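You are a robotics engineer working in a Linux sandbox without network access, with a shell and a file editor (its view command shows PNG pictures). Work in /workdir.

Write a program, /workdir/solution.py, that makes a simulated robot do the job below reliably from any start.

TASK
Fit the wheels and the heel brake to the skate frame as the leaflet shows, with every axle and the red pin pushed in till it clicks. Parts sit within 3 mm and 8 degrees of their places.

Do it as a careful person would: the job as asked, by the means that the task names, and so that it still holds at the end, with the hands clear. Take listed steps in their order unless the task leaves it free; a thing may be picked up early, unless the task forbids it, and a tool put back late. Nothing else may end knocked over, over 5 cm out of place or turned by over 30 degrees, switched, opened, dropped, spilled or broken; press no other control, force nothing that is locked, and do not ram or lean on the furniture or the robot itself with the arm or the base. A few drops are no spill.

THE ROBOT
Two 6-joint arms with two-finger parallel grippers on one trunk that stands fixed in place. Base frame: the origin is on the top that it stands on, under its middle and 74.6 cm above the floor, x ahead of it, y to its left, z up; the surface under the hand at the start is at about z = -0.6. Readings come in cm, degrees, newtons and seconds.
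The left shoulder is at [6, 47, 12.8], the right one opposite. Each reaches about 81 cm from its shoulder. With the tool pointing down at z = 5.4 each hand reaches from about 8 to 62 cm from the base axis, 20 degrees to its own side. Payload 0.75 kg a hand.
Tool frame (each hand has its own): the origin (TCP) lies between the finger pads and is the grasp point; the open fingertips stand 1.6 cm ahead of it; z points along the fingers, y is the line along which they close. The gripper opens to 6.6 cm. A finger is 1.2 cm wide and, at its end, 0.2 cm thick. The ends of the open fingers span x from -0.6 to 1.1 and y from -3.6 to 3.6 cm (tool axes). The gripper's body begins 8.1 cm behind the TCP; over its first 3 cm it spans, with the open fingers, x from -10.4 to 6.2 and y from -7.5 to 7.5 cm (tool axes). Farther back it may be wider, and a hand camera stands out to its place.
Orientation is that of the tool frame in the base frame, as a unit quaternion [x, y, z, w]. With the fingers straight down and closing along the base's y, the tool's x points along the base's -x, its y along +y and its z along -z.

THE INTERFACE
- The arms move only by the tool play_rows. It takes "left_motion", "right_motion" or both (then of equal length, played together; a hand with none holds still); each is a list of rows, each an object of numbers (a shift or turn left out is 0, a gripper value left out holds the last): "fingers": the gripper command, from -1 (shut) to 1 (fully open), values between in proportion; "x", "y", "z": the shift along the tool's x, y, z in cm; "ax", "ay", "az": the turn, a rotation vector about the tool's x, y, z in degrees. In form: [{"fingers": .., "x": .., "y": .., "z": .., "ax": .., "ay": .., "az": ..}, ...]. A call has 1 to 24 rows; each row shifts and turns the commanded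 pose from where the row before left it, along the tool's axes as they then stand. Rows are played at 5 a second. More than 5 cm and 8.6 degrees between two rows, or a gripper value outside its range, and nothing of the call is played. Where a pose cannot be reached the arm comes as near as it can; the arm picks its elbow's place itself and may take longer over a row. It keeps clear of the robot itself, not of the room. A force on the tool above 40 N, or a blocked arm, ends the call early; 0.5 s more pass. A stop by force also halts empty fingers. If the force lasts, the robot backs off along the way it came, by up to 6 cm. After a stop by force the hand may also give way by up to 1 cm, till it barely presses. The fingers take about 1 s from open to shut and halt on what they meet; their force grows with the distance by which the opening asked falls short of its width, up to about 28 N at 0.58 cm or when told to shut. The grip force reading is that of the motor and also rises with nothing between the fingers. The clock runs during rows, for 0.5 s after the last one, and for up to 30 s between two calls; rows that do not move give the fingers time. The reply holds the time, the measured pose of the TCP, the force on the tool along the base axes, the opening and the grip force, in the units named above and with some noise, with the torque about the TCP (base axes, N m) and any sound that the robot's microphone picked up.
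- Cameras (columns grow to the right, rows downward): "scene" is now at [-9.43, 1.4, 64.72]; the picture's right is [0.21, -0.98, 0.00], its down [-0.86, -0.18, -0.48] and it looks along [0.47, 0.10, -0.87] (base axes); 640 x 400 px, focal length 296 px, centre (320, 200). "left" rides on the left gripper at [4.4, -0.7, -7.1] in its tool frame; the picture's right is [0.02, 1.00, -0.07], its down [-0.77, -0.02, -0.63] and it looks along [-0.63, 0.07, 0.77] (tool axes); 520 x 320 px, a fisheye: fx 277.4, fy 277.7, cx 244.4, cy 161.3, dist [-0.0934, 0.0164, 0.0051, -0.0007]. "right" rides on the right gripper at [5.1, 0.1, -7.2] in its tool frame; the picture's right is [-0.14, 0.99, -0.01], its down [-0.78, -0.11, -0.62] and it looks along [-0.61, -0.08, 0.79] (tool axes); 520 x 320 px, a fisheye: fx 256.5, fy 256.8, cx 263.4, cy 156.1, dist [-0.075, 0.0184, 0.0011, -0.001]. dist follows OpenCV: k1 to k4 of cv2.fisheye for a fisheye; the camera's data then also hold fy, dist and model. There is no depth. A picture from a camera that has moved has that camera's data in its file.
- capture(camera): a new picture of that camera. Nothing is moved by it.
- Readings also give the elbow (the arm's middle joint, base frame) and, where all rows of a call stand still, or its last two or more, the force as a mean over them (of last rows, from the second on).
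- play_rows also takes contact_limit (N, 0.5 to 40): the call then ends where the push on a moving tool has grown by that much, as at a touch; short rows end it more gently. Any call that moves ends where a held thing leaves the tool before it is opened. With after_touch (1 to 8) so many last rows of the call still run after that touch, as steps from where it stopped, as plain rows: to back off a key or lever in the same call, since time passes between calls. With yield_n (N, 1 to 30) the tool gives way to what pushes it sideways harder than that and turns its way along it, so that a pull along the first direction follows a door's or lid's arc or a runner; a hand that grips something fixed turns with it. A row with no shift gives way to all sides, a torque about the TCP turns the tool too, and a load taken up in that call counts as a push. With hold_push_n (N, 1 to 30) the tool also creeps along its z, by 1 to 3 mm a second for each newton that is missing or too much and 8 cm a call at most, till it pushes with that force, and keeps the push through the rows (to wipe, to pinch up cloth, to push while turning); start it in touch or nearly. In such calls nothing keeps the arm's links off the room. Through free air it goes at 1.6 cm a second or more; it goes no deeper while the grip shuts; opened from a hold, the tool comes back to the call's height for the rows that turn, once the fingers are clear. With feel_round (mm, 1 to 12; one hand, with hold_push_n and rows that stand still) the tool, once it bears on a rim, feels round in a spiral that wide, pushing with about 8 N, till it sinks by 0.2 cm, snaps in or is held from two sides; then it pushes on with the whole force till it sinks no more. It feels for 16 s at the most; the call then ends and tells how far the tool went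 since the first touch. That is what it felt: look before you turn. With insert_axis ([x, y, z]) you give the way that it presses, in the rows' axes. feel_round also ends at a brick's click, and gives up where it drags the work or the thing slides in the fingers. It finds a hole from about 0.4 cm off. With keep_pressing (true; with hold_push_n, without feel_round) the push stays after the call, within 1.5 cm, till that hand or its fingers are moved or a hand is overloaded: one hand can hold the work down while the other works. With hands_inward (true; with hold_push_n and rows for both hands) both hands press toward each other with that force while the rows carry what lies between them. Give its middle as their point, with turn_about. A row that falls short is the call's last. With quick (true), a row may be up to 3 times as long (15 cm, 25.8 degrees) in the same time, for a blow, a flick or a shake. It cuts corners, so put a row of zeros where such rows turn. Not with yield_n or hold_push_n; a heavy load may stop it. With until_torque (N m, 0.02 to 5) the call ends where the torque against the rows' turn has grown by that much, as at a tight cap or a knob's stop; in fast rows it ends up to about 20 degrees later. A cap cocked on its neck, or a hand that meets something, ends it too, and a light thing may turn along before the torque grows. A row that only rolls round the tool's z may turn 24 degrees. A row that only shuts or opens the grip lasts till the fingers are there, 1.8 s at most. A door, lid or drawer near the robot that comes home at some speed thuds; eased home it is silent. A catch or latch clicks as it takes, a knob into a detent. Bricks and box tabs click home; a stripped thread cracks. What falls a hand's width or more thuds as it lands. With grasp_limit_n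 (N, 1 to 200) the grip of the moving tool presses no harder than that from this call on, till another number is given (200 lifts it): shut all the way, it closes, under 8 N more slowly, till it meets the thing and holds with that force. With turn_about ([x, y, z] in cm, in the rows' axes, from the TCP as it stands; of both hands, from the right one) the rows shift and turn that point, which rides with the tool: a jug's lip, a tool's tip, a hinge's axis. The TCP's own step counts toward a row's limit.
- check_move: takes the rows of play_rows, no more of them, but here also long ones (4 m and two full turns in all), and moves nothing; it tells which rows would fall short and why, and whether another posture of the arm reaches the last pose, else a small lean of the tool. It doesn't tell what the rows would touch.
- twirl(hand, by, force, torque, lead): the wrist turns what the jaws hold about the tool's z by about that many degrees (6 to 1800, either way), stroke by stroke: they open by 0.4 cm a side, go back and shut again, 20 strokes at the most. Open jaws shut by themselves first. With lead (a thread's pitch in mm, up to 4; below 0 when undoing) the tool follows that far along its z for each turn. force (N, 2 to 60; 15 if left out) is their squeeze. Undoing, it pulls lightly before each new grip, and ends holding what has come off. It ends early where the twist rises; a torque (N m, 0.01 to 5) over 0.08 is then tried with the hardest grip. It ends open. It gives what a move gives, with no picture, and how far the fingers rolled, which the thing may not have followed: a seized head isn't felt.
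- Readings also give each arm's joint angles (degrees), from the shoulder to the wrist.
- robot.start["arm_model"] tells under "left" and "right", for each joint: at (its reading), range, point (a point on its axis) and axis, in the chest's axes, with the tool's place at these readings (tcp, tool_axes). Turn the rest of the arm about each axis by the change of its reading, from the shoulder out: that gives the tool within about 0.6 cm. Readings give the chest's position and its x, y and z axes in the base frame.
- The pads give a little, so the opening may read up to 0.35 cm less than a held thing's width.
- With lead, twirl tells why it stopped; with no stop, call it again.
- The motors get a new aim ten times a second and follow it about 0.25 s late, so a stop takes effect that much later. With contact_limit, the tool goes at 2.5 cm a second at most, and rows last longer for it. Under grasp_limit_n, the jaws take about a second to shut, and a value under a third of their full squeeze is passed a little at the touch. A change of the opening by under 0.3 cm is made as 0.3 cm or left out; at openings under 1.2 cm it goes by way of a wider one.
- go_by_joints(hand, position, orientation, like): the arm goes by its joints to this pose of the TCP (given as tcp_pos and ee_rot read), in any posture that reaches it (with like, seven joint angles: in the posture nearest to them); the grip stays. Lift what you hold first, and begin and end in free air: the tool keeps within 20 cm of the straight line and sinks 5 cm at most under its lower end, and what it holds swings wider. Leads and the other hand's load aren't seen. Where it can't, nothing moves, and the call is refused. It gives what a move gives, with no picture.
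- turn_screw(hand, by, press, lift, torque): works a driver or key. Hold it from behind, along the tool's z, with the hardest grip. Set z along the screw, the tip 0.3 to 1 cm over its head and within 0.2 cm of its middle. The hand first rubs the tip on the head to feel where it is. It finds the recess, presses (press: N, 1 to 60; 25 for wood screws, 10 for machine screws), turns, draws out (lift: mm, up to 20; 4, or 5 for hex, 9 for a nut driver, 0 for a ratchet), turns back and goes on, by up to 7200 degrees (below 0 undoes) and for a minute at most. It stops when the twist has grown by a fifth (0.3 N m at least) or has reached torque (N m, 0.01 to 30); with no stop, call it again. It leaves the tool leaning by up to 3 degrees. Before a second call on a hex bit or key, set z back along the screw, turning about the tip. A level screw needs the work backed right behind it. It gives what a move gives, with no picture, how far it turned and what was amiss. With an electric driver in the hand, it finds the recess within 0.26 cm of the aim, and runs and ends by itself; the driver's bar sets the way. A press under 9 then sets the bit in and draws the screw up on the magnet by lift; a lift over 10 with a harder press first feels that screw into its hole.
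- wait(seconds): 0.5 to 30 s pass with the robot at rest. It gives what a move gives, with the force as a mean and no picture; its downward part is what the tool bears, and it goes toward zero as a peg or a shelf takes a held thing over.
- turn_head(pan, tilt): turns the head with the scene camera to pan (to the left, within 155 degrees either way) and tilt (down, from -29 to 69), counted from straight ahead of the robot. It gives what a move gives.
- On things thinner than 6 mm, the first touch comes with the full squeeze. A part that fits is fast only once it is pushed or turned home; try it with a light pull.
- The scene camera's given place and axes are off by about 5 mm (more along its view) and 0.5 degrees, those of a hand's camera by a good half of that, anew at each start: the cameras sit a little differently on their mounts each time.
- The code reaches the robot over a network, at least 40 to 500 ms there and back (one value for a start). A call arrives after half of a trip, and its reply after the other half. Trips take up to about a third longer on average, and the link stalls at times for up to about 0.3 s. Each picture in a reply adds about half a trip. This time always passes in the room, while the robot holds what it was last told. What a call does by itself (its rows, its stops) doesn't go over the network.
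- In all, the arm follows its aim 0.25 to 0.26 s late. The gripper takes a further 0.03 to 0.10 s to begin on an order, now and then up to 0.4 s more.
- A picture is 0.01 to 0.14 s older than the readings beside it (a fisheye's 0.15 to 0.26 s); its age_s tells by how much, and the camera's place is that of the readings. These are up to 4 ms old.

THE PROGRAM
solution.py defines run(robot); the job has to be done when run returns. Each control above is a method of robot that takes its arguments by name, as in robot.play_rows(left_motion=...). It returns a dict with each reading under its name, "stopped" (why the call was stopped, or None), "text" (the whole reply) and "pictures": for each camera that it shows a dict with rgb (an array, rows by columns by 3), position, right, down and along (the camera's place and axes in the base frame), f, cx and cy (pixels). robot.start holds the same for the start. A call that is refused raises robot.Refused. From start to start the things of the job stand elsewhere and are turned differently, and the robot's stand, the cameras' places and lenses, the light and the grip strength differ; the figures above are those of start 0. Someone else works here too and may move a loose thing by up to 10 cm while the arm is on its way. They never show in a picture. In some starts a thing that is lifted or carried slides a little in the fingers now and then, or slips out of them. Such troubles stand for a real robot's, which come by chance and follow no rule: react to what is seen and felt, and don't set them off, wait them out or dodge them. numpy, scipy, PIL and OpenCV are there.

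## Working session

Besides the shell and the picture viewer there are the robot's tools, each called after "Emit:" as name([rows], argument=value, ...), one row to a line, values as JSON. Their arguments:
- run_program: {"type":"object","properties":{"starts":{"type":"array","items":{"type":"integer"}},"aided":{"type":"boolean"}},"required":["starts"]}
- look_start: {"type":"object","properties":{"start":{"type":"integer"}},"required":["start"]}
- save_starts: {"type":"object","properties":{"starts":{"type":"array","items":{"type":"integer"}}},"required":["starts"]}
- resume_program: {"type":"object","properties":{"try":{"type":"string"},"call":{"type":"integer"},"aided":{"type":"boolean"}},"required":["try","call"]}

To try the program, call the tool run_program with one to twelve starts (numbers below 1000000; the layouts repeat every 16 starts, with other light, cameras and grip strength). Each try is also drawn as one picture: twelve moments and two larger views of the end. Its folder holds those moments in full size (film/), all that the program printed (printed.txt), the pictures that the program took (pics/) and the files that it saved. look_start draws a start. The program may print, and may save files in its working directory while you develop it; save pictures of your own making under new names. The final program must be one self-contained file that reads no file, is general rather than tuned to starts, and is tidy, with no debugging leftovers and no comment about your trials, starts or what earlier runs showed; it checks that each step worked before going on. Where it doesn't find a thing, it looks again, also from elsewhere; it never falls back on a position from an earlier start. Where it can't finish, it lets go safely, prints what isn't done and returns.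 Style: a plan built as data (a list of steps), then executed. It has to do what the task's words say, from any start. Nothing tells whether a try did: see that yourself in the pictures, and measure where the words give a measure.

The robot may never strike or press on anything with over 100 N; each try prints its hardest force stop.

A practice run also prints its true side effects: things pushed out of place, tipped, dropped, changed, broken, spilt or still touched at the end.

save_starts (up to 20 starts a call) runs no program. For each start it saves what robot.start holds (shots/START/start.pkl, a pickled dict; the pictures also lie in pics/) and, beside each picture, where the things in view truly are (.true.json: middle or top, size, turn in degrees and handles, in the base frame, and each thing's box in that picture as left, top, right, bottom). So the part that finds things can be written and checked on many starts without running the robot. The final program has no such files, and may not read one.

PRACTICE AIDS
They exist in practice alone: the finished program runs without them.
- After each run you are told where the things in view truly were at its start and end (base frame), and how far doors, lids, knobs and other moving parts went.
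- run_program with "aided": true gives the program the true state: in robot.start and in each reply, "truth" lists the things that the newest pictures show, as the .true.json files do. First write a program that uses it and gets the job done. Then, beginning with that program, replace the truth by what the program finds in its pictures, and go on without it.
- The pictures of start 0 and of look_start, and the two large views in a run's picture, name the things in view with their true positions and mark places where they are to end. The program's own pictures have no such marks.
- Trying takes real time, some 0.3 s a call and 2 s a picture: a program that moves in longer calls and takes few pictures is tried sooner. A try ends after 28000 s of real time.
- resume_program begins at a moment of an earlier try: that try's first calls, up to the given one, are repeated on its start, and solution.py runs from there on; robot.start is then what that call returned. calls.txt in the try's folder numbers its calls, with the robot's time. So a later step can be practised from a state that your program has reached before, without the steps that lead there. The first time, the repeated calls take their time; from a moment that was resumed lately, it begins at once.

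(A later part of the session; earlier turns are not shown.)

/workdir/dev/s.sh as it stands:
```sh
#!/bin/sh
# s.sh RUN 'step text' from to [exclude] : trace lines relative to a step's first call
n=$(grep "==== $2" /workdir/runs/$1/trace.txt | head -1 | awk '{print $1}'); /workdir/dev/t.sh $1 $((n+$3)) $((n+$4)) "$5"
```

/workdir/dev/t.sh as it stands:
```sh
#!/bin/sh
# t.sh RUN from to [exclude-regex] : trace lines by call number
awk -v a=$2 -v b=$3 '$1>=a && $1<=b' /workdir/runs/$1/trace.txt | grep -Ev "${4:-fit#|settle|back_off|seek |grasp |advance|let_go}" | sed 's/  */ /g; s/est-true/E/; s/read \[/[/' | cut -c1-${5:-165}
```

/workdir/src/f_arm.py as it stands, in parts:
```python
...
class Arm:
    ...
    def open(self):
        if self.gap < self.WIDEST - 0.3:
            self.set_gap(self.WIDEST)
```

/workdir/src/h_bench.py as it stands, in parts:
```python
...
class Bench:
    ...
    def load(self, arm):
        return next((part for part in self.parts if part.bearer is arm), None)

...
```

```bash
cd /workdir && cat src/d_vision.py
```

```text
# ---------------------------------------------------------------- pictures

WORK_AREA = box((-12, 80), (-60, 75), (-10, 30))
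TINTS = {PALE: (0, 0), GREEN: (-0.23, -0.1), WOOD: (0.21, -0.35), ORANGE: (0.58, -0.75),
         GOLD: (0.18, -1.0), RED: (0.8, -0.1), BLUE: (-0.4, 0.4)}


def name_colours(rgb):
    """Each pixel's colour, going by the logarithms of red and blue over green."""
    logs = np.log(rgb + 12)
    tint, light = logs[..., ::2] - logs[..., 1:2], logs.mean(axis=2)
    some, cast = tint[light > 3.4][::7], np.array([0.06, -0.04])
    for _ in range(6):
        cast = np.vstack([cast, some[norm(some - cast, axis=1) < 0.11]]).mean(axis=0)
    nearest = np.argmin([((tint - cast - value) ** 2).sum(axis=2) for value in TINTS.values()], axis=0)
    colours = np.array(list(TINTS))[nearest]
    table = np.median(light[colours == GREEN] if GREEN in colours else light)
    return np.where((colours == PALE) & (light < table - 0.05), DARK, colours)


def hues(layers):
    return cv2.GaussianBlur(layers - layers.mean(axis=2, keepdims=True), (0, 0), 0.7)


def camera_pose(picture):
    axes = np.c_[picture["right"], picture["down"], picture["along"]]
    return pose(Rotation.from_matrix(axes).as_matrix(), picture["position"])


def distinct(ranked, apart, count):
    """The indices of the first few rows that lie well apart."""
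    chosen, left = [], np.arange(len(ranked))
    while len(left) and len(chosen) < count:
        chosen.append(left[0])
        left = left[norm(ranked[left] - ranked[left[0]], axis=1) > apart]
    return chosen


class Fit:
    """A pose found in a picture, with the share and the number of its edge samples that were seen."""

    def __init__(self, frame, share=0.0, seen=0, merit=-np.inf, mix=None, spread=None):
        self.pose, self.share, self.seen, self.merit = frame, share, seen, merit
        self.mix, self.spread = mix, spread


class Edges:
    """A picture's edge points to a fraction of a pixel, each with the direction across it and its clarity."""

    BINS = 12

    def __init__(self, table, lit):
        self.table, self.lit = table, lit
        self.pixels, self.angles, self.clarity = table[:, :2], table[:, 2], table[:, 3]
        self.tree = cKDTree(self.keys(self.pixels, self.angles))

    @classmethod
    def of(cls, layers, least, lit):
        dx, dy = (cv2.Scharr(layers, -1, *order, scale=1 / 32) for order in ((1, 0), (0, 1)))
        xx, xy, yy = (np.einsum("ijk,ijk->ij", a, b) for a, b in ((dx, dx), (dx, dy), (dy, dy)))
        angle = 0.5 * np.arctan2(2 * xy, xx - yy)
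        strength = np.sqrt(0.5 * (xx + yy + np.hypot(xx - yy, 2 * xy)))
        pixels = np.dstack(np.indices(angle.shape, np.float32)[::-1])
        across = np.dstack([np.cos(angle), np.sin(angle)])
        ahead, behind = (cv2.remap(strength, pixels + sign * across, None, cv2.INTER_LINEAR) for sign in (1, -1))
        floor = np.median(strength) * 1.8 + least
        keep = (strength > ahead) & (strength >= behind) & (strength > floor) & lit
        _, labels, stats, _ = cv2.connectedComponentsWithStats(keep.astype(np.uint8))
        keep &= stats[labels, cv2.CC_STAT_AREA] >= 5
        offset = 0.5 * (behind - ahead)[keep] / (ahead + behind - 2 * strength)[keep]
        clarity = np.minimum(strength / floor / 2.5, 1)
        return cls(np.c_[pixels[keep] + offset[:, None] * across[keep], angle[keep], clarity[keep]], lit)

    @staticmethod
    def keys(pixels, angles):
        return np.c_[pixels, 5 * np.cos(2 * angles), 5 * np.sin(2 * angles)]

    def __add__(self, other):
        new = self.tree.query(other.tree.data)[0] > 1.4
        return Edges(np.vstack([self.table, other.table[new]]), self.lit)

    @cached_property
    def distances(self):
        """For each direction, how far every pixel is from an edge that runs so."""
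        row, column = np.clip(self.pixels[:, ::-1].round(), 0, np.array(self.lit.shape) - 1).astype(int).T
        maps = []
        for angle in np.arange(self.BINS) * np.pi / self.BINS:
            alike = np.abs(np.sin(self.angles - angle)) < 0.28
            blank = np.ones(self.lit.shape, np.uint8)
            blank[row[alike], column[alike]] = 0
            far = cv2.distanceTransform(blank, cv2.DIST_L2, 3)
            far[~self.lit] = far[[0, -1]] = far[:, [0, -1]] = 4
            maps.append(np.minimum(far, 50))
        return np.array(maps)

    def match(self, pixels, angles):
        """For each sample: the direction across it, the distance to its edge and how far that is trusted."""
        across = np.c_[np.cos(angles), np.sin(angles)]
        far, nearest = self.tree.query(self.keys(pixels, angles))
        miss = ((self.pixels[nearest] - pixels) * across).sum(axis=1)
        aside = np.maximum(far ** 2 - miss ** 2, 0)
        return across, miss, self.clarity[nearest] / (1 + (aside / 7) ** 2)


class View:
    """A picture with its lens, its pose, its colours and its edges."""

    arm = None

    def __init__(self, picture):
        self.rgb = np.asarray(picture["rgb"], np.float32)
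        self.size = np.array(self.rgb.shape[1::-1])
        self.focal = np.array([picture["f"], picture.get("fy", picture["f"])])
        self.centre = np.array([picture["cx"], picture["cy"]]) - 0.5
        self.fisheye = picture["dist"] if picture.get("model") == "fisheye" else None
        self.pose = camera_pose(picture)
        off_centre = norm(np.dstack(np.indices(self.size)).swapaxes(0, 1) - self.centre, axis=2)
        self.lit = (off_centre < 0.49 * self.size[0]) | (self.fisheye is None)
        self.smooth = cv2.GaussianBlur(self.rgb, (0, 0), 0.8)
        self.grey = self.smooth.mean(axis=2)
        self.edges = Edges.of(np.dstack([self.grey, 1.2 * hues(self.smooth)]), 0.012 * self.grey, self.lit)
        self.colours = np.pad((name_colours(self.smooth) * self.lit)[1:-1, 1:-1], 1)

    @cached_property
    def matt_edges(self):
        """With the edges of tint alone, which outline even what gleams."""
        return self.edges + Edges.of(hues(np.log(self.smooth + 12)), 0.004 + 0.3 / (self.grey + 12), self.lit)

    @property
    def eye(self):
        return self.pose[:3, 3]

    def bend(self, angle):
        if self.fisheye is None:
            return np.tan(np.minimum(angle, 1.5))
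        angle = np.minimum(angle, 1.5)
        return angle * np.polyval(np.r_[self.fisheye[::-1], 1], angle ** 2)

    def project(self, points):
        local = (points - self.eye) @ self.pose[:3, :3]
        off = norm(local[..., :2], axis=-1, keepdims=True) + 1e-9
        return local[..., :2] / off * self.bend(np.arctan2(off, local[..., 2:])) * self.focal + self.centre

    def rays(self, pixels):
        flat = (np.asarray(pixels) - self.centre) / self.focal
        table = np.linspace(0, 1.4, 600)
        angle = np.interp(norm(flat, axis=-1, keepdims=True), self.bend(table), table)
        return np.concatenate([unit(flat) * np.sin(angle), np.cos(angle)], -1) @ self.pose[:3, :3].T

    def on_level(self, pixels, height):
        rays = self.rays(pixels)
        return self.eye + rays * (height - self.eye[2]) / np.minimum(rays[..., 2:], -1e-3)

    def shows(self, pixels, margin=3):
        inside = ((pixels >= margin) & (pixels < self.size - 1 - margin)).all(axis=-1)
        return inside & self.sample(self.lit, pixels)

    def sample(self, layer, pixels):
        nearest = np.clip(pixels + 0.5, 0, self.size - 1).astype(int)
        return layer[nearest[..., 1], nearest[..., 0]]

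    def coloured(self, shape, frame, screen=Shape()):
        """How far what can be seen of a shape shows in its colours, from 0 to 1; less if little can be seen."""
        points, normals, colours = shape.skin
        points = carry(frame, points + 0.02 * normals)
        pixels = self.project(points)
        areas = np.abs((normals @ frame[:3, :3].T * unit(points - self.eye)).sum(axis=1))
        areas *= ~shape.bulk().at(frame).hides(points, self.eye)
        shown = areas * (self.shows(pixels) & ~screen.hides(points, self.eye))
        return shown @ (self.sample(self.colours, pixels) & colours > 0) / max(shown.sum(), 0.4 * areas.sum(), 1)

    def outline(self, shape, screen, cell=3.0):
        """The samples of a placed shape that show as edges: points and their edges' directions."""
        point, normal, along = shape.samples.transpose(1, 0, 2)
        sight = unit(point - self.eye)
        curved = ~along.any(axis=1)
        keep = ~curved | (np.abs((normal * sight).sum(axis=1)) < 0.066)
        point, normal, along, sight, curved = (a[keep] for a in (point, normal, along, sight, curved))
        along = np.where(curved[:, None], np.cross(normal, sight), along)
        pixels, angles = self.trace(point, along)
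        keep = np.flatnonzero(self.shows(pixels))
        keep = keep[~(shape.bulk() + screen.bulk()).hides(point[keep] + 0.03 * normal[keep], self.eye)]
        cells = np.c_[pixels[keep] // cell, np.round(angles[keep] * 4 / np.pi) % 4] @ [4, 4000, 1]
        keep = keep[np.unique(cells, return_index=True)[1]]
        return point[keep], along[keep]

    def trace(self, points, along):
        pixels = self.project(points)
        run = self.project(points + 0.02 * along) - pixels
        return pixels, np.arctan2(run[:, 0], -run[:, 1])

    def flow(self, points, twists):
        """How far each twist moves each point in the picture."""
        steps = twists[:, None, :3] + np.cross(twists[:, None, 3:], points)
        return (self.project(points + 0.01 * steps) - self.project(points)) / 0.01

    def search(self, edges, points, along, twists, tries=3):
        """The few mixes of the twists that bring the outline nearest to edges, by annealed sampling."""
        random = np.random.default_rng(0)
        some = random.permutation(len(points))[:220]
        pixels, angles = self.trace(points[some], along[some])
        flow = self.flow(points[some], twists).reshape(len(twists), -1)
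        maps = edges.distances
        layer = (np.round(angles * len(maps) / np.pi).astype(int) % len(maps)) * maps[0].size
        spread = flow @ flow.T / len(some)
        reach, scale = np.sqrt(np.trace(spread)), np.linalg.cholesky(spread + 1e-6 * np.eye(len(twists)))
        mixes = 1.2 * random.standard_normal((int(np.clip(150 * reach, 300, 4000)), len(twists)))
        mixes[0] = 0
        for blur in np.geomspace(np.clip(reach / 5, 1.5, 6), 1.2, 7):
            at = (mixes.astype(np.float32) @ flow.astype(np.float32) + pixels.astype(np.float32).ravel() + 0.5).astype(np.int32)
            column, row = np.clip(at[:, ::2], 0, self.size[0] - 1), np.clip(at[:, 1::2], 0, self.size[1] - 1)
            far = maps.ravel()[layer + row * self.size[0] + column] / np.float32(blur)
            merit = (1 / (1 + far * far)).mean(axis=1) - 0.002 * (mixes ** 2).sum(axis=1)
            ranked = mixes[np.argsort(-merit)[:300]]
            best = ranked[distinct(ranked @ scale, blur, 24)]
            jitter = np.linalg.cholesky(inv(2 * np.eye(len(twists)) + 2.5 * spread / blur ** 2))
            mixes = np.repeat(best, 30, axis=0)
            mixes = np.vstack([best, mixes + random.standard_normal(mixes.shape) @ jitter.T])
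        return best[distinct(best @ scale, 2.5, tries)]

    def fit(self, shape, guess, twists, screen=Shape()):
        """The pose of a shape whose edges match the picture's, within the leeway of the twists."""
        placed = shape.at(guess)
        points, along = self.outline(placed, screen)
        if len(points) < 10:
            return Fit(guess)
        middle = points.mean(axis=0)

        def motion(mix):
            slide, spin = np.split(mix @ twists, 2)
            return shift(slide + np.cross(spin, middle)) @ turn(np.degrees(spin), middle)

        best, edges = Fit(guess), self.matt_edges if shape.gleams else self.edges
        for mix in self.search(edges, points, along, twists):
            for tolerances in ((2.5, 2.0, 1.5, 1.2), (1.2, 1.0, 0.8, 0.8, 0.8)):
                start = motion(mix)
                shown, runs = self.outline(placed.at(start), screen)
                if len(shown) < 10:
                    break
                for tolerance in tolerances:
                    step = motion(mix) @ inv(start)
                    now = carry(step, shown)
                    across, miss, trust = edges.match(*self.trace(now, runs @ step[:3, :3].T))
                    slopes = (self.flow(now, twists) * across).sum(axis=2)
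                    weighted = slopes * 0.3 * trust / (1 + (miss / tolerance / 1.5) ** 2) ** 2
                    spread = inv(weighted @ slopes.T + np.eye(len(mix)))
                    mix = mix + spread @ (weighted @ miss - mix)
            else:
                seen = (np.minimum(1.5 * trust, 1) * np.exp(-0.5 * (miss / 1.1) ** 2)).sum()
                merit = seen / max(len(shown), 0.8 * len(points)) - 0.002 * mix @ mix
                if merit > best.merit:
                    best = Fit(motion(mix) @ guess, seen / len(shown), seen, merit, mix, spread)
        return best


class Lookout:
    """Searches a picture for a shape's colours, making little of what the known things account for."""

    def __init__(self, view, screen, level):
        self.view, self.level = view, level
        coarse = np.dstack(np.meshgrid(*(np.arange(0.5, extent, 2) for extent in view.size)))
        sights = view.rays(coarse.reshape(-1, 2))
        known, depth = np.zeros(len(sights), np.uint8), np.full(len(sights), np.inf)
        for solid in screen.solids:
            lines, enters = solid.met(view.eye, sights)
            known[lines] |= solid.colours
            depth[lines] = np.minimum(depth[lines], enters)
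        known, self.depth = (layer.reshape(coarse.shape[:2]).repeat(2, 0).repeat(2, 1) for layer in (known, depth))
        self.known = np.bitwise_or.reduce([np.roll(known, step, (0, 1)) for step in itertools.product((-3, 0, 3), repeat=2)])
        self.plain = view.colours & (self.known | GREEN) > 0
        points, along = view.outline(screen, Shape())
        _, miss, trust = view.edges.match(*view.trace(points, along))
        self.traces = points[(trust > 0.3) & (np.abs(miss) < 2)]

    def belied(self, shape):
        """How many edge samples of the known things show, though this shape would hide them."""
        middle = self.view.project(shape.middle)
        rays = self.view.rays(middle + 1.12 * (self.view.project(self.traces) - middle))
        return shape.hides(self.view.eye + rays * norm(self.traces - self.view.eye, axis=1)[:, None], self.view.eye).sum()

    def rate(self, shape, turns, middles):
        """The area that shows a shape's colours less the area that doesn't, as far as it stands out all round."""
        view, (points, normals, colours) = self.view, shape.skin
        backs = turns.inv().as_matrix()
        points, normals = (points - shape.middle) @ backs + middles[:, None], normals @ backs
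        distances, pixels = norm(points - view.eye, axis=2), view.project(points)
        areas = np.maximum((normals * (view.eye - points)).sum(axis=2), 0) / distances ** 3
        match, known = (view.sample(layer, pixels) & colours > 0 for layer in (view.colours, self.known))
        hidden = view.sample(self.depth, pixels) < distances - 0.5
        evidence = np.where(match, np.where(known | hidden, 0.2, 1), np.where(hidden, 0, -1))
        ways = spokes(12)[:, 1:]
        corners = np.take_along_axis(pixels, np.argmax(pixels @ ways.T, axis=1)[..., None], 1)
        corners += ways * (2.5 + 0.5 * view.focal / distances[:, :1, None])
        sides = np.roll(corners, 1, axis=1) - corners
        plain = np.mean([view.sample(self.plain, corners + part * sides) for part in (0.17, 0.5, 0.83)], axis=0)
        return (evidence * areas).mean(axis=1) * (0.05 + np.average(plain, 1, norm(sides, axis=2)) ** 2)

    def spot(self, shape, postures, tumbles, count):
        """The likeliest poses: in one of the postures on the table or, if it tumbles, any way on anything."""
        view, random, tries = self.view, np.random.default_rng(0), 3000
        main, (points, _, colours) = shape.solids[0].colours, shape.skin
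        points, size = points - shape.middle, shape.size
        _, blobs, stats, _ = cv2.connectedComponentsWithStats(view.colours & ~self.known & main)
        pixels = np.argwhere(view.colours & main)[:, ::-1]
        pixels = pixels[WORK_AREA.contains(view.on_level(pixels, self.level))]
        if not len(pixels):
            return []
        chances = 1 / np.sqrt(stats[view.sample(blobs, pixels), cv2.CC_STAT_AREA] + 50)
        pixels = random.choice(pixels, tries, p=chances / chances.sum())
        loose = tumbles & (random.random((tries, 1)) < 0.6)
        turns = (Rotation.from_rotvec(random.uniform(-np.pi, np.pi, (tries, 3)) * np.where(loose, 1, Z))
                 * Rotation.from_matrix(random.choice(postures, tries)[:, :3, :3]))
        lifts = loose * random.exponential(2, (tries, 1))
        offsets = turns.apply(random.choice(points[colours == main], tries))
        aims = view.on_level(pixels, self.heights(points, turns) + lifts + offsets[:, 2:]) - offsets
        for jitter in (0.25, 0.18, 0.12, 0.08, 0.05, 0.03, 0):
            heights = self.heights(points, turns) + lifts
            middles = view.eye + (aims - view.eye) * (heights - view.eye[2]) / (aims[:, 2:] - view.eye[2])
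            to_table = (view.eye[2] - self.level) / unit(view.eye - middles)[:, 2]
            scores = self.rate(shape, turns, middles) * to_table ** 2 * (1 - 0.04 * lifts[:, 0])
            ranked = np.argsort(-scores)[:600]
            placed = points @ turns[ranked].inv().as_matrix()
            looks = (placed.transpose(0, 2, 1) @ placed).reshape(-1, 9) / (len(points) * size)
            feet = view.eye + unit(middles - view.eye) * to_table[:, None]
            best = ranked[distinct(np.c_[feet[ranked], looks, 2 * placed.mean(axis=1)], 0.4 * size, 20)]
            kin = np.tile(best, 40)
            noise = jitter * random.standard_normal((len(kin), 7))
            noise[:len(best)] = 0
            loose, aims = loose[kin], middles[kin] + size * noise[:, :3]
            turns = Rotation.from_rotvec(1.5 * noise[:, 3:6] * np.where(loose, 1, Z)) * turns[kin]
            lifts = loose * np.clip(lifts[kin] + 6 * noise[:, 6:], 0, 9)
        return [pose(rotation, aim) @ shift(-shape.middle) for rotation, aim, _ in zip(turns.as_matrix(), aims, best[:count])]

    def heights(self, points, turns):
        return self.level - (turns.as_matrix()[:, 2] @ points.T).min(axis=1, keepdims=True)
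```

```bash
cd /workdir && dev/s.sh 025_start13 'brake pad' 0 70 'settle|back_off' | head -70
```

```text
 408 fit#246 update share 0.86 seen 462 mix 0.6 
 408 fit#247 refit share 0.71 seen 26 mix 0.3 col 0.64
 408 inspect: at 0.00 0.04 0.05 0.00 -0.10 -0.12 E 0.58 -0.22 0.16 yaw -0.5 tilt 90/89
 408 carry_out ======== brake pad into the holder t=813 cpu=60
 408 seek []
 410 travel: right q [ 22 11 107 3 41 -50] at [ 42.3 -31.5 9.8]
 411 sightings: #248 brake pad 1.87 at 47.35 -27.99 -0.98 up -0.00 0.00 1.00 E 0.57 -0.34 0.02 yaw 0.2 tilt 90/90
 412 travel: right q [ 44 3 98 -22 63 58] at [ 36.8 -26. 19.3]
 413 sightings: #249 brake pad 1.93 at 47.34 -28.07 -0.87 up 0.00 -0.00 1.00 E 0.57 -0.43 0.12 yaw -0.5 tilt 90/90
 413 handiest: right [ 47.3 -28.1 -0.9] tilt pick 15 place 15 width 3.0 to [36. -9. 5.1] up [0. 0. 1.]
 413 grasp []
 417 travel: right q [ 18 28 84 15 62 117] at [ 47.1 -28.9 9.7]
 418 fit#250 refit share 0.86 seen 63 mix 1.8 col 0.96
 418 locate: brake pad 47.20 -28.07 -1.21 E 0.44 -0.44 -0.21 yaw 0.8 tilt 90/90
 420 fit#251 refit share 0.89 seen 84 mix 1.1 col 0.96
 420 locate: brake pad 47.20 -28.06 -1.43 E 0.43 -0.42 -0.43 yaw 0.5 tilt 90/90
 422 fit#252 refit share 0.89 seen 111 mix 0.1 col 0.93
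 422 locate: brake pad 47.22 -28.05 -1.43 E 0.45 -0.41 -0.43 yaw 0.5 tilt 90/90
 424 set_gap: 0.00 -> 2.81 (33 N)
 425 slide: miss -0.02 -0.17 -0.14 force 0 [-0.16, -0.82, -4.69]
 426 fit#253 <genexpr> share 0.61 seen 70 mix 1.0 
 426 fit#254 <genexpr> share 0.63 seen 70 mix 0.2 
 426 check: at 12.27 -18.39 -2.65 0.36 0.43 170.14 | hand 0.11 -0.01 -0.05 -0.10 0.56 0.08 gap 2.81 E 0.48 -0.49 -0.49 yaw 0.3 tilt 91/90
 429 travel: right q [ 55 49 41 -8 101 -31] at [36.3 -8.2 13.2]
 430 fit#255 update share 0.82 seen 266 mix 1.2 
 430 fit#256 refit share 0.82 seen 90 mix 0.4 col 0.50
 430 fit#257 <genexpr> share 0.52 seen 60 mix 0.5 
 430 fit#258 <genexpr> share 0.58 seen 66 mix 0.9 
 430 check: at 0.28 0.20 3.98 -0.27 -0.72 -0.13 | hand 0.10 -0.02 -0.06 -0.10 0.88 -0.07 gap 2.81 E 0.57 -0.16 -0.34 yaw -0.0 tilt 89/89
 432 fit#259 update share 0.80 seen 251 mix 0.7 
 432 fit#260 refit share 0.89 seen 125 mix 0.5 col 0.47
 432 fit#261 <genexpr> share 0.55 seen 54 mix 1.3 
 432 fit#262 <genexpr> share 0.58 seen 67 mix 0.6 
 432 check: at 0.09 -0.05 2.26 -1.36 -0.02 0.37 | hand 0.13 -0.03 -0.07 -0.25 1.78 -0.35 gap 2.81 E 0.60 -0.15 -0.38 yaw 0.5 tilt 90/90
 434 advance [1.5]
 435 slide: miss -0.05 0.03 0.04 force 0 [1.11, -0.25, 2.23]
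 436 fit#263 update share 0.85 seen 256 mix 0.9 
 436 fit#264 refit share 0.90 seen 145 mix 0.9 col 0.47
 436 fit#265 <genexpr> share 0.67 seen 76 mix 1.1 
 436 fit#266 <genexpr> share 0.80 seen 72 mix 0.5 
 436 check: at -0.02 -0.01 1.53 -1.15 0.87 -0.10 | hand 0.11 -0.04 -0.06 -1.13 3.09 -0.24 gap 2.81 E 0.50 -0.19 -0.42 yaw 0.1 tilt 90/91
 436 advance [0]
 437 slide: miss 0.05 -0.02 0.10 force 0 [7.89, 9.12, 0.16]
 438 fit#267 update share 0.82 seen 252 mix 0.5 
 438 fit#268 refit share 0.79 seen 149 mix 1.1 col 0.60
 438 fit#269 <genexpr> share 0.44 seen 38 mix 0.3 
 438 fit#270 <genexpr> share 0.69 seen 60 mix 1.6 
 438 check: at 0.03 -0.34 0.63 -1.40 1.21 0.50 | hand 0.46 -0.06 -0.50 -2.57 4.52 -0.88 gap 2.81 E 0.57 -0.39 0.16 yaw 0.7 tilt 89/91
 439 slide: miss -0.02 -0.35 0.46 force 2 [3.88, 4.41, 5.92]
 440 fit#271 update share 0.79 seen 249 mix 0.6 
 440 fit#272 refit share 0.84 seen 150 mix 1.1 col 0.40
 440 fit#273 <genexpr> share 0.72 seen 63 mix 0.7 
 440 fit#274 <genexpr> share 0.71 seen 82 mix 0.5 
 440 check: at 0.04 -0.35 0.55 -0.57 -0.06 0.45 | hand 0.46 -0.08 -0.53 -2.59 4.79 -1.01 gap 2.81 E 0.55 -0.41 0.19 yaw 0.4 tilt 87/90
 441 slide: miss -0.01 -0.30 0.43 force 3 [1.91, 0.65, 15.1]
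 442 fit#275 update share 0.77 seen 243 mix 0.6 
 442 fit#276 refit share 0.83 seen 140 mix 0.5 col 0.43
 442 fit#277 <genexpr> share 0.70 seen 62 mix 1.0 
 442 fit#278 <genexpr> share 0.70 seen 62 mix 0.4 
 442 check: at 0.06 -0.30 0.54 -0.08 -0.31 0.25 | hand 0.51 -0.08 -0.58 -2.61 4.71 -0.88 gap 2.83 E 0.56 -0.39 0.27 yaw 0.2 tilt 87/89
 442 feel_round [0.12]
 445 slide: miss 0.01 -0.30 0.50 force 2 [-7.02, -11.42, 6.37]
 446 fit#279 update share 0.76 seen 241 mix 0.3 
 446 fit#280 refit share 0.77 seen 128 mix 0.5 col 0.38
 446 fit#281 <genexpr> share 0.74 seen 67 mix 0.8 
 446 fit#282 <genexpr> share 0.76 seen 65 mix 0.3 
 446 check: at 0.06 -0.28 0.58 -0.15 -0.26 0.12 | hand 0.54 -0.08 -0.62 -2.63 4.48 -0.70 gap 2.81 E 0.57 -0.46 0.30 yaw -0.1 tilt 88/89
 446 feel_round [0.22]
 449 slide: miss 0.02 -0.32 0.56 force 2 [-6.69, -11.47, 7.56]
 450 fit#283 update share 0.78 seen 234 mix 0.5 
```

```bash
cd /workdir && python dev/zoom.py 3 2 240 025_start13:250 025_start13:252 025_start13:254 025_start13:266 025_start13:274 025_start13:276 && cat dev/zoom.py
```

```text
# zoom.py cols scale size RUN:fit#... : crops round logged fits -> /tmp/a.png
exec(open('/workdir/dev/tools.py').read())
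ims=[]; L={}
for a in sys.argv[4:]:
    if ':' in a: d,a=a.split(':'); L[d]=L.get(d) or fitlog('/workdir/runs/'+d)
    f=L[d][int(a)]; v=fview(f); sh=mk(f['shape']); n=int(sys.argv[3])
    ims.append(draw(v,[sh.at(f['pose'])],mk(f['screen']),float(sys.argv[2]),crop=(v.project(carry(f['pose'],sh.middle)),n,n),label='%s #%s %.2f'%(d[-2:],a,f['share'])))
sheet(ims,int(sys.argv[1]))
```

View /tmp/a.png

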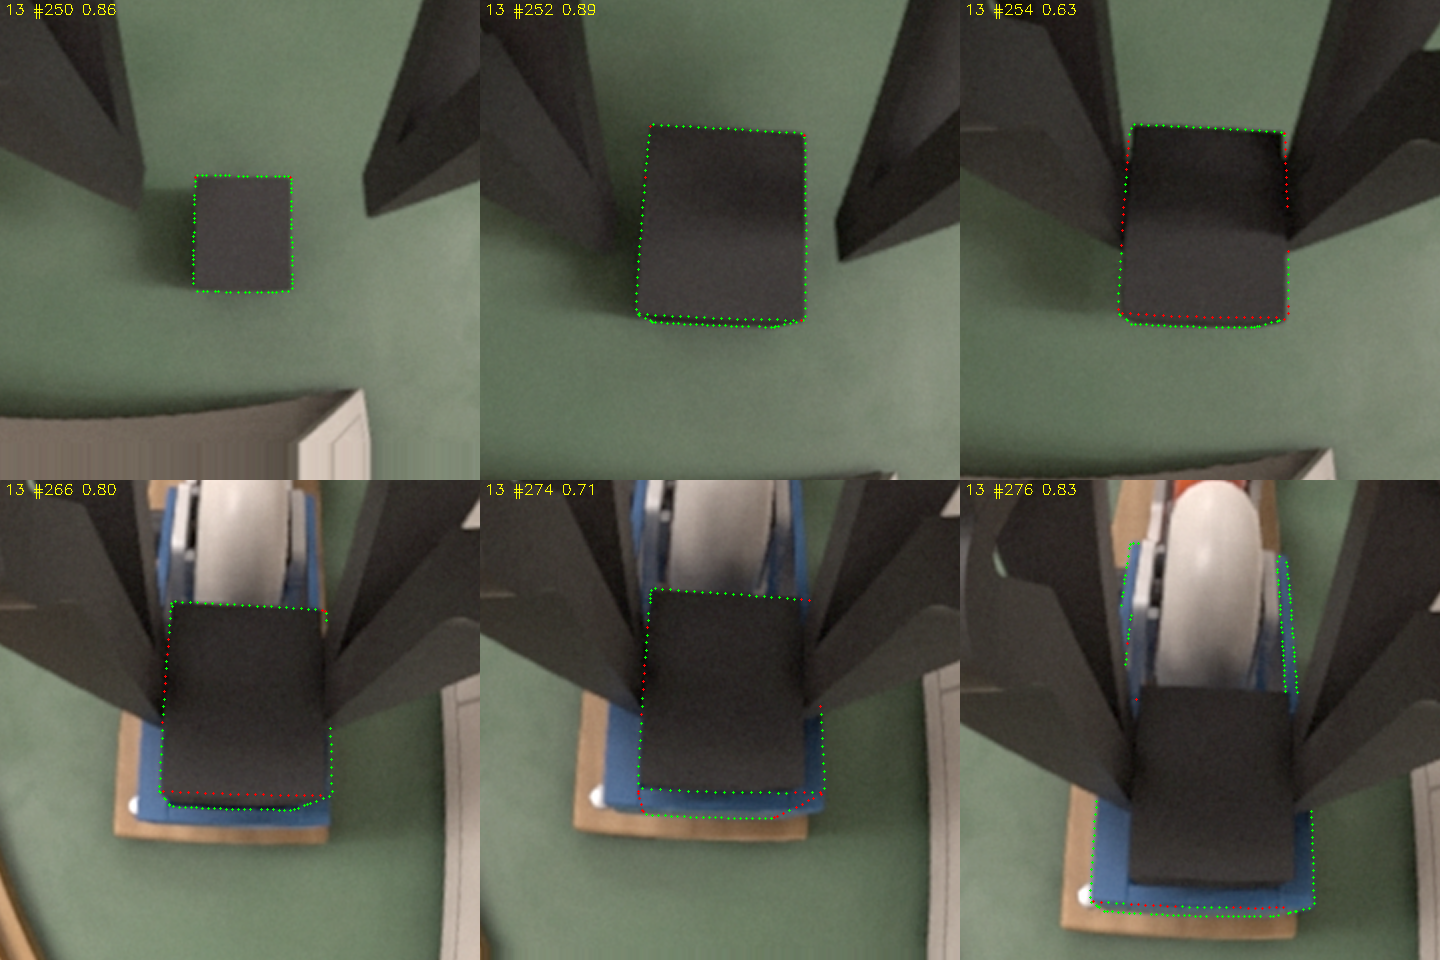

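```bash
cd /workdir && python - <<'E'
import json,glob
for s in (0,5,13,12,6):
    f=glob.glob(f'shots/{s}/pics/*scene.true.json')[0]
    T=json.load(open(f)); T=T if isinstance(T,list) else T.get('things',T)
    for t in T:
        if 'pad' in t['name']: print(s,t)
E
for r in runs/02[0-5]_start*; do echo $r $(grep -E "locate: brake pad|sightings: #[0-9]+ brake pad" $r/trace.txt | sed 's/.*est-true//' | awk '{print $3}' | tr '\n' ' ') '| holder' $(grep -E "locate: brake holder" $r/trace.txt | sed 's/.*est-true//' | awk '{print $3}' | tr '\n' ' '); done
```

```text
0 {'name': 'brake pad', 'centre': [42.0, -26.9, 1.3], 'size': [3.6, 3.8, 3.0], 'yaw': -109.0, 'tilt': 90, 'foot_top_z': [-0.6, 3.2], 'box': [458, 157, 481, 178]}
5 {'name': 'brake pad', 'centre': [31.4, -17.0, 1.0], 'size': [3.6, 3.8, 3.0], 'yaw': -91.0, 'tilt': 90, 'foot_top_z': [-0.9, 2.9], 'box': [400, 203, 417, 221]}
13 {'name': 'brake pad', 'centre': [46.8, -27.6, 0.9], 'size': [3.6, 3.8, 3.0], 'yaw': -104.0, 'tilt': 90, 'foot_top_z': [-1.0, 2.8], 'box': [455, 150, 476, 171]}
12 {'name': 'brake pad', 'centre': [47.3, -25.2, 1.1], 'size': [3.6, 3.8, 3.0], 'yaw': -43.0, 'tilt': 90, 'foot_top_z': [-0.8, 3.0], 'box': [356, 139, 370, 155]}
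6 {'name': 'brake pad', 'centre': [31.1, -7.3, 1.8], 'size': [3.6, 3.8, 3.0], 'yaw': -88.0, 'tilt': 90, 'foot_top_z': [-0.1, 3.7], 'box': [393, 200, 413, 221]}
runs/020_start11 0.17 | holder
runs/020_start12 0.23 | holder
runs/020_start5 0.27 | holder
runs/021_start11 | holder
runs/022_start1 0.10 0.17 0.22 0.06 0.07 0.13 | holder 0.09 0.09 0.12
runs/022_start11 0.30 | holder
runs/022_start14 #5 -0.59 0.11 0.16 -0.20 -0.25 -0.21 | holder -0.18 -0.14 -0.11
runs/022_start3 -0.17 -0.26 -0.17 -0.29 -0.36 -0.33 | holder -0.25 -0.28 -0.26
runs/023_start11 | holder
runs/024_start11 -0.01 -0.03 0.13 -0.20 -0.21 -0.17 -0.01 0.12 -0.19 -0.22 -0.15 -0.04 0.13 -0.18 -0.19 -0.15 -0.06 0.13 -0.17 -0.19 -0.16 | holder -0.17 -0.14 -0.13
runs/024_start12 0.23 0.12 0.14 0.06 0.09 0.14 | holder 0.07 0.06 0.10
runs/024_start6 -0.16 | holder
runs/024_start9 -0.25 -0.06 -0.01 -0.13 -0.17 -0.17 | holder -0.13 -0.09 -0.09
runs/025_start12 -0.04 0.09 0.12 0.04 0.09 0.13 0.06 0.11 0.12 | holder 0.09 0.08 0.07
runs/025_start13 -0.09 0.02 0.12 -0.21 -0.43 -0.43 0.20 0.19 -0.19 0.03 0.15 -0.13 -0.32 -0.37 | holder -0.18 -0.20 -0.21
runs/025_start15 0.03 0.09 0.08 -0.11 -0.17 -0.14 | holder 0.07 0.04 0.05
runs/025_start6 -0.11 -0.00 0.03 -0.17 -0.25 -0.27 | holder -0.19 -0.22 -0.22
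```

```bash
cd /workdir && grep -E "inspect:|=====" runs/025_start13/trace.txt | sed 's/  */ /g' | cut -c1-140; dev/s.sh 025_start13 'brake pad' 70 200 'settle|back_off|fit#|feel|slide' | tail -32
```

```text
 23 carry_out ======== white wheel into place 4 t=69 cpu=12
 55 inspect: at -0.03 0.02 0.00 0.10 0.16 -0.57 est-true 0.34 -0.36 0.29 yaw -1.1 tilt 90/90
 55 carry_out ======== orange wheel into place 3 t=130 cpu=19
 82 inspect: at -0.02 -0.06 -0.05 0.07 0.12 -0.06 est-true 0.34 -0.44 0.26 yaw -0.6 tilt 90/90
 82 carry_out ======== orange wheel into place 2 t=179 cpu=23
 107 inspect: at 0.01 -0.05 -0.07 0.04 0.35 0.11 est-true 0.39 -0.44 0.25 yaw -0.5 tilt 90/90
 107 carry_out ======== white wheel into place 1 t=223 cpu=26
 132 inspect: at 0.01 -0.02 0.01 -0.22 0.31 0.25 est-true 0.42 -0.38 0.28 yaw -0.4 tilt 90/90
 132 carry_out ======== gold axle through wheel 1 t=268 cpu=29
 178 inspect: at -0.70 0.04 -0.12 0.01 0.42 0.04 est-true 0.58 -0.22 0.13 yaw -1.3 tilt 92/90
 195 inspect: at 0.05 0.01 -0.01 0.00 0.16 -0.06 est-true 0.60 -0.21 0.17 yaw -0.5 tilt 90/90
 195 carry_out ======== gold axle through wheel 2 t=395 cpu=39
 232 inspect: at -0.73 0.07 -0.15 -0.01 0.04 0.31 est-true 0.72 -0.16 0.02 yaw -0.1 tilt 92/89
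 251 inspect: at 0.07 0.04 -0.04 -0.00 0.78 -0.17 est-true 0.60 -0.15 0.10 yaw -0.6 tilt 90/90
 251 carry_out ======== gold axle through wheel 3 t=505 cpu=44
 291 inspect: at -0.73 0.01 -0.16 -0.00 0.54 0.27 est-true 0.71 -0.19 -0.02 yaw -0.1 tilt 92/90
 315 inspect: at 0.05 0.05 -0.01 -0.00 0.08 0.16 est-true 0.58 -0.21 0.15 yaw -0.2 tilt 90/90
 315 carry_out ======== brake holder onto the heel t=633 cpu=49
 351 inspect: at 0.08 0.11 -0.11 0.29 0.24 0.49 est-true 0.61 -0.03 -0.11 yaw 0.2 tilt 90/90
 351 carry_out ======== black axle through the holder and wheel 4 t=706 cpu=56
 390 inspect: at -0.60 -0.01 -0.19 0.00 0.39 -0.25 est-true 0.66 -0.23 -0.09 yaw 0.4 tilt 91/90
 408 inspect: at 0.00 0.04 0.05 0.00 -0.10 -0.12 est-true 0.58 -0.22 0.16 yaw -0.5 tilt 90/89
 408 carry_out ======== brake pad into the holder t=813 cpu=60
 546 inspect: at 0.04 -0.02 0.01 0.61 0.30 -0.49 est-true 0.63 -0.21 -0.19 yaw 0.1 tilt 90/90
 546 carry_out ======== red pin through the holder and the pad t=1165 cpu=96
 583 inspect: at -2.18 -0.02 -0.14 -0.00 0.04 -0.89 est-true 0.69 -0.29 -0.03 yaw -0.4 tilt 90/90
 603 inspect: at -0.12 -0.08 -0.04 -0.00 -0.15 0.39 est-true 0.53 -0.20 0.09 yaw -1.1 tilt 91/90
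 542 check: at 0.11 -0.00 -0.08 0.24 -0.01 0.17 | hand -0.07 -0.01 0.35 -0.69 2.58 0.08 gap 3.33 E 0.79 -0.18 -0.48 yaw 0.7 tilt 92/89
 542 let_go []
 546 inspect: at 0.04 -0.02 0.01 0.61 0.30 -0.49 E 0.63 -0.21 -0.19 yaw 0.1 tilt 90/90
 546 carry_out ======== red pin through the holder and the pad t=1165 cpu=96
 546 handiest: right [ 27.1 -26. 1. ] tilt pick 12 place 13 width 1.3 to [33.7 -8.8 6.1] up [0. 0. 1.]
 546 grasp []
 548 travel: right q [ 53 -7 127 -9 49 38] at [ 23.4 -27.3 8.6]
 549 locate: red pin 27.19 -25.96 0.96 E 0.71 -0.01 0.05 yaw 1.4 tilt 90/90
 551 locate: red pin 27.12 -25.93 0.91 E 0.63 0.02 -0.00 yaw 1.6 tilt 90/90
 555 locate: red pin 27.12 -25.90 0.88 E 0.64 0.03 -0.04 yaw 0.9 tilt 90/91
 556 set_gap: 0.00 -> 1.24 (34 N)
 558 check: at -5.16 -17.78 -1.14 -0.46 0.69 26.07 | hand -0.02 0.01 -0.02 -0.06 -0.24 -0.34 gap 1.24 E 0.69 -0.01 -0.03 yaw 0.6 tilt 90/90
 560 travel: right q [ 69 29 86 -13 62 79] at [25.6 -8.2 7.3]
 561 check: at -7.01 -0.17 -0.21 -0.69 -0.02 0.90 | hand -0.02 0.01 -0.01 -0.08 -0.19 -0.42 gap 1.24 E 0.66 -0.22 -0.02 yaw 0.4 tilt 91/89
 564 check: at -5.02 -0.06 -0.04 0.04 -0.10 -0.46 | hand -0.02 0.00 -0.01 -0.04 -0.18 -0.21 gap 1.24 E 0.67 -0.20 -0.08 yaw 0.0 tilt 91/90
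 567 advance [4.14]
 569 check: at -4.29 -0.05 -0.07 0.02 0.02 0.05 | hand -0.02 0.01 -0.00 -0.03 -0.09 -0.18 gap 1.24 E 0.65 -0.24 -0.13 yaw 0.5 tilt 91/90
 569 advance [3.2399999999999998]
 571 check: at -3.42 0.01 -0.09 -0.12 0.05 -0.05 | hand -0.03 0.01 -0.00 -0.02 -0.01 -0.11 gap 1.24 E 0.67 -0.25 -0.07 yaw 0.5 tilt 91/90
 579 push: left 2.06 strength 16
 579 let_go []
 583 inspect: at -2.18 -0.02 -0.14 -0.00 0.04 -0.89 E 0.69 -0.29 -0.03 yaw -0.4 tilt 90/90
 583 press_home []
 584 travel: right q [ 73 29 90 -34 59 96] at [27.6 -8.3 7.8]
 586 set_gap: 0.00 -> 0.00 (22 N)
 596 surge: +2 [-15.15, 2.32, -2.9]
 598 surge: +2 [-16.5, -1.32, 0.56]
 599 !! heard: snap
 600 push: left 0.18 strength 16
 603 inspect: at -0.12 -0.08 -0.04 -0.00 -0.15 0.39 E 0.53 -0.20 0.09 yaw -1.1 tilt 91/90
 604 travel: right q [ 1 -19 103 1 96 -1] at [ 26. -46.2 25.1]
 604 END t=1280 cpu=102
```

```bash
cd /workdir && for r in runs/022_start1 runs/022_start14 runs/024_start9 runs/025_start*; do echo $r; grep -E "inspect:" $r/trace.txt | awk '{printf "%.2f ", $13-$6}'; echo; done; ls runs/025_start13 | head -20
```

```text
runs/022_start1
0.10 0.12 0.12 0.12 0.21 0.19 0.30 0.21 0.20 0.22 0.22 0.32 0.22 0.04 0.28 0.28 
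runs/022_start14
0.05 0.06 0.13 0.15 0.27 0.17 0.15 0.14 0.11 0.11 0.00 0.11 0.14 -0.10 0.16 0.16 
runs/024_start9
-0.17 -0.13 -0.12 -0.13 -0.17 -0.11 -0.14 -0.12 -0.15 -0.11 -0.12 -0.01 -0.07 -0.26 0.04 -0.08 
runs/025_start12
0.17 0.19 0.18 0.16 0.25 0.12 0.10 0.10 0.09 0.05 -0.06 0.10 0.08 -0.04 0.22 0.18 
runs/025_start13
0.29 0.31 0.32 0.27 0.25 0.18 0.17 0.14 0.14 0.16 0.00 0.10 0.11 -0.20 0.11 0.13 
runs/025_start15
0.11 0.14 0.17 0.20 0.22 0.14 0.25 0.16 0.24 0.16 0.13 0.22 0.14 -0.11 0.17 0.29 
runs/025_start6
0.00 0.05 0.07 0.02 0.01 -0.02 0.03 0.03 0.00 -0.01 -0.15 -0.02 -0.02 -0.24 -0.01 -0.02 
calls.txt
film
film.png
fits.pkl
pics
printed.txt
solution.py
trace.txt
```

```bash
cd /workdir && cat src/a_geom.py src/b_shapes.py
```

```text
"""Fits the wheels and the heel brake to an inline skate's frame.

Lengths are in cm, angles in degrees, poses are 4 x 4 matrices in the base frame.
"""
import itertools
from contextlib import suppress
from functools import cached_property
from operator import itemgetter

import cv2
import numpy as np
from scipy.optimize import linear_sum_assignment
from scipy.spatial import ConvexHull, cKDTree
from scipy.spatial.transform import Rotation

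# ---------------------------------------------------------------- geometry

X, Y, Z = np.eye(3)
ORIGIN = np.zeros(3)
SAME = np.eye(4)
inv = np.linalg.inv
norm = np.linalg.norm


def unit(v):
    return v / np.maximum(norm(v, axis=-1, keepdims=True), 1e-9)


def pose(rotation, position):
    result = np.eye(4)
    result[:3, :3], result[:3, 3] = rotation, position
    return result


def shift(*offset):
    return pose(np.eye(3), np.hstack(offset))


def turn(vector, about=ORIGIN):
    """The turn by a rotation vector about a point."""
    rotation = cv2.Rodrigues(np.radians(vector))[0]
    return pose(rotation, about - rotation @ about)


def carry(frame, points):
    return np.asarray(points) @ frame[:3, :3].T + frame[:3, 3]


def difference(goal, now):
    """The shift and the rotation vector that lead from one pose to another."""
    spin = Rotation.from_matrix(goal[:3, :3] @ now[:3, :3].T).as_rotvec(degrees=True)
    return np.r_[goal[:3, 3] - now[:3, 3], spin]


def moved(frame, step):
    """A pose after a shift and a turn about its own origin."""
    return shift(step[:3]) @ turn(step[3:], frame[:3, 3]) @ frame


def standing(position, yaw):
    return shift(position) @ turn(Z * yaw)


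def heading(vector):
    return np.degrees(np.arctan2(vector[1], vector[0]))


def grid(xs, ys, zs):
    return np.array(list(itertools.product(*map(np.atleast_1d, (xs, ys, zs)))), float)


def angle_between(one, other):
    return np.degrees(np.arccos(np.clip(unit(one) @ unit(other), -1, 1)))


def leeway(frame, shifts, turns):
    """Twists, one standard deviation long, along and about the axes of a pose."""
    axes, point = frame[:3, :3].T, frame[:3, 3]
    spins = axes * np.radians(np.broadcast_to(turns, 3))[:, None]
    twists = np.block([[axes * np.broadcast_to(shifts, 3)[:, None], np.zeros((3, 3))],
                       [np.cross(point, spins), spins]])
    return twists[twists.any(axis=1)]


# ---------------------------------------------------------------- shapes

PALE, GREEN, WOOD, ORANGE, GOLD, RED, BLUE, DARK = 2 ** np.arange(8, dtype=np.uint8)


class Solid:
    """A convex body: its corners, the planes that bound it, and the colours that it may show in."""

    def __init__(self, corners, planes=None, colours=DARK):
        self.corners, self.colours = np.asarray(corners, float), colours
        self.planes = np.unique(ConvexHull(corners).equations.round(5) + 0.0, axis=0) if planes is None else planes

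    def met(self, eye, sights):
        """Which of the lines of sight meet it, and at what distance."""
        middle = self.corners.mean(axis=0) - eye
        radius = norm(self.corners - eye - middle, axis=1).max()
        near = np.flatnonzero(middle @ middle - (sights @ middle) ** 2 < radius ** 2)
        slope = sights[near] @ self.planes[:, :3].T + 1e-12
        crossing = -(self.planes[:, :3] @ eye + self.planes[:, 3]) / slope
        enters = np.where(slope < 0, crossing, 0).max(axis=1, initial=0)
        meets = enters < np.where(slope > 0, crossing, np.inf).min(axis=1, initial=np.inf)
        return near[meets], enters[meets]


class Shape:
    """Solids that hide what is behind them, and sample points that show as edges.

    A sample is a point, its outward normal and the direction of its edge. On a curved
    surface that direction is zero: such a sample shows only where it is on the outline.
    """

    gleams = False

    def __init__(self, samples=(), solids=()):
        self.samples = np.reshape(samples, (-1, 3, 3))
        self.solids = list(solids)

    def __add__(self, other):
        return Shape(np.vstack([self.samples, other.samples]), self.solids + other.solids)

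    def at(self, frame):
        samples = self.samples @ frame[:3, :3].T
        samples[:, 0] += frame[:3, 3]
        back = inv(frame)
        return Shape(samples, [Solid(carry(frame, solid.corners), solid.planes @ back, solid.colours)
                               for solid in self.solids])

    def painted(self, colours):
        return Shape(self.samples, [Solid(solid.corners, solid.planes, colours) for solid in self.solids])

    def bulk(self):
        return Shape(solids=self.solids)

    @cached_property
    def planes(self):
        """All the solids' planes, and where each solid's begin."""
        counts = [len(solid.planes) for solid in self.solids]
        return np.vstack([solid.planes for solid in self.solids]), np.cumsum(counts) - counts

    def distance(self, points):
        """How far outside each point is at the least."""
        planes, firsts = self.planes
        return np.maximum.reduceat(points @ planes[:, :3].T + planes[:, 3], firsts, axis=-1).min(axis=-1)

    def contains(self, points):
        return self.distance(points) < 0

    def welded(self):
        """The shape without the seams where its solids meet."""
        point, normal, along = self.samples.transpose(1, 0, 2)
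        side = np.cross(normal, along)
        seam = np.zeros(len(point), bool)
        for sign in (-1, 1):
            seam |= self.contains(point + 0.02 * sign * side + 0.002 * normal)
        return Shape(self.samples[~seam], self.solids)

    def hides(self, points, eye):
        hidden = np.zeros(len(points), bool)
        sights, distances = unit(points - eye), norm(points - eye, axis=1)
        for solid in self.solids:
            lines, enters = solid.met(eye, sights)
            hidden[lines] |= enters < distances[lines]
        return hidden

    @cached_property
    def corners(self):
        return np.vstack([solid.corners for solid in self.solids])

    @cached_property
    def middle(self):
        return (self.corners.min(axis=0) + self.corners.max(axis=0)) / 2

    @cached_property
    def size(self):
        return norm(self.skin[0].std(axis=0))

    @cached_property
    def skin(self):
        """Points spread evenly over the outside, with their normals and colours."""
        hulls = [ConvexHull(solid.corners) for solid in self.solids]
        triangles = np.vstack([hull.points[hull.simplices] for hull in hulls])
        normals = np.vstack([hull.equations[:, :3] for hull in hulls])
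        colours = np.repeat([solid.colours for solid in self.solids], [hull.nsimplex for hull in hulls])
        areas = norm(np.cross(*np.diff(triangles, axis=1).transpose(1, 0, 2)), axis=1)
        random = np.random.default_rng(0)
        faces = random.choice(len(areas), 4000, p=areas / areas.sum())
        points = np.einsum("ij,ijk->ik", random.dirichlet([1, 1, 1], len(faces)), triangles[faces])
        apart = np.where(self.contains(points + 0.004 * normals[faces]), 0, np.inf)
        chosen = []
        for _ in range(160):
            chosen.append(np.argmax(apart))
            apart = np.minimum(apart, norm(points - points[chosen[-1]], axis=1))
        return points[chosen], normals[faces[chosen]], colours[faces[chosen]]


def polyhedron(points, spacing=0.15):
    points = np.asarray(points, float)
    hull = ConvexHull(points)
    samples = []
    for face, neighbours in enumerate(hull.neighbors):
        for other in neighbours[neighbours > face]:
            one, two = hull.equations[[face, other], :3]
            if one @ two < 0.9:
                a, b = points[np.intersect1d(hull.simplices[face], hull.simplices[other])]
                count = int(norm(b - a) / spacing) + 1
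                places = a + np.outer((np.arange(count) + 0.5) / count, b - a)
                samples.append(np.stack(np.broadcast_arrays(places, unit(one + two), unit(b - a)), 1))
    return Shape(np.vstack(samples), [Solid(points)])


def box(xs, ys, zs):
    return polyhedron(grid(xs, ys, zs))


def plate(xs, outline):
    return polyhedron([(x, y, z) for x in xs for y, z in outline])


def spokes(count):
    angles = np.arange(count) * 2 * np.pi / count
    return np.c_[np.zeros(count), np.cos(angles), np.sin(angles)]


def ring(x, radius, normal, sharp=True):
    """Samples on a circle round the x axis; the normal is given as (axial, radial)."""
    out = spokes(max(24, int(radius * 40)) if sharp else 48)
    return Shape(np.stack([x * X + radius * out, unit(normal[0] * X + normal[1] * out),
                           np.cross(X, out) * sharp], 1))


def hole(x, y, z, radius, facing):
    return ring(x, radius, (facing, 0)).at(shift(0, y, z))


def lathed(profile):
    """A solid round the x axis, given by pairs of x and radius."""
    return Shape(solids=[Solid(np.vstack([x * X + radius * spokes(20) for x, radius in profile]))])


def rod(start, end, radius):
    around = radius * spokes(12) @ np.linalg.svd([end - start])[2]
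    return Shape(solids=[Solid(np.vstack([start + around, end + around]))])


def cone(x0, r0, x1, r1, rims=(True, True)):
    """A piece of a cone or cylinder along x."""
    shape = lathed([(x0, r0), (x1, r1)])
    count = int((x1 - x0) / 0.15) + 1
    for part in (np.arange(count) + 0.5) / count:
        shape += ring(x0 + part * (x1 - x0), r0 + part * (r1 - r0), (r0 - r1, x1 - x0), False)
    for x, radius, facing in itertools.compress([(x0, r0, -1), (x1, r1, 1)], rims):
        shape += ring(x, radius, (facing, 1))
    return shape


def join(shapes):
    return sum(shapes, Shape())


UPRIGHT = turn(-90 * Y)
MIRROR_X = np.diag([-1.0, 1, 1, 1])
MIRROR_Y = np.diag([1.0, -1, 1, 1])
```

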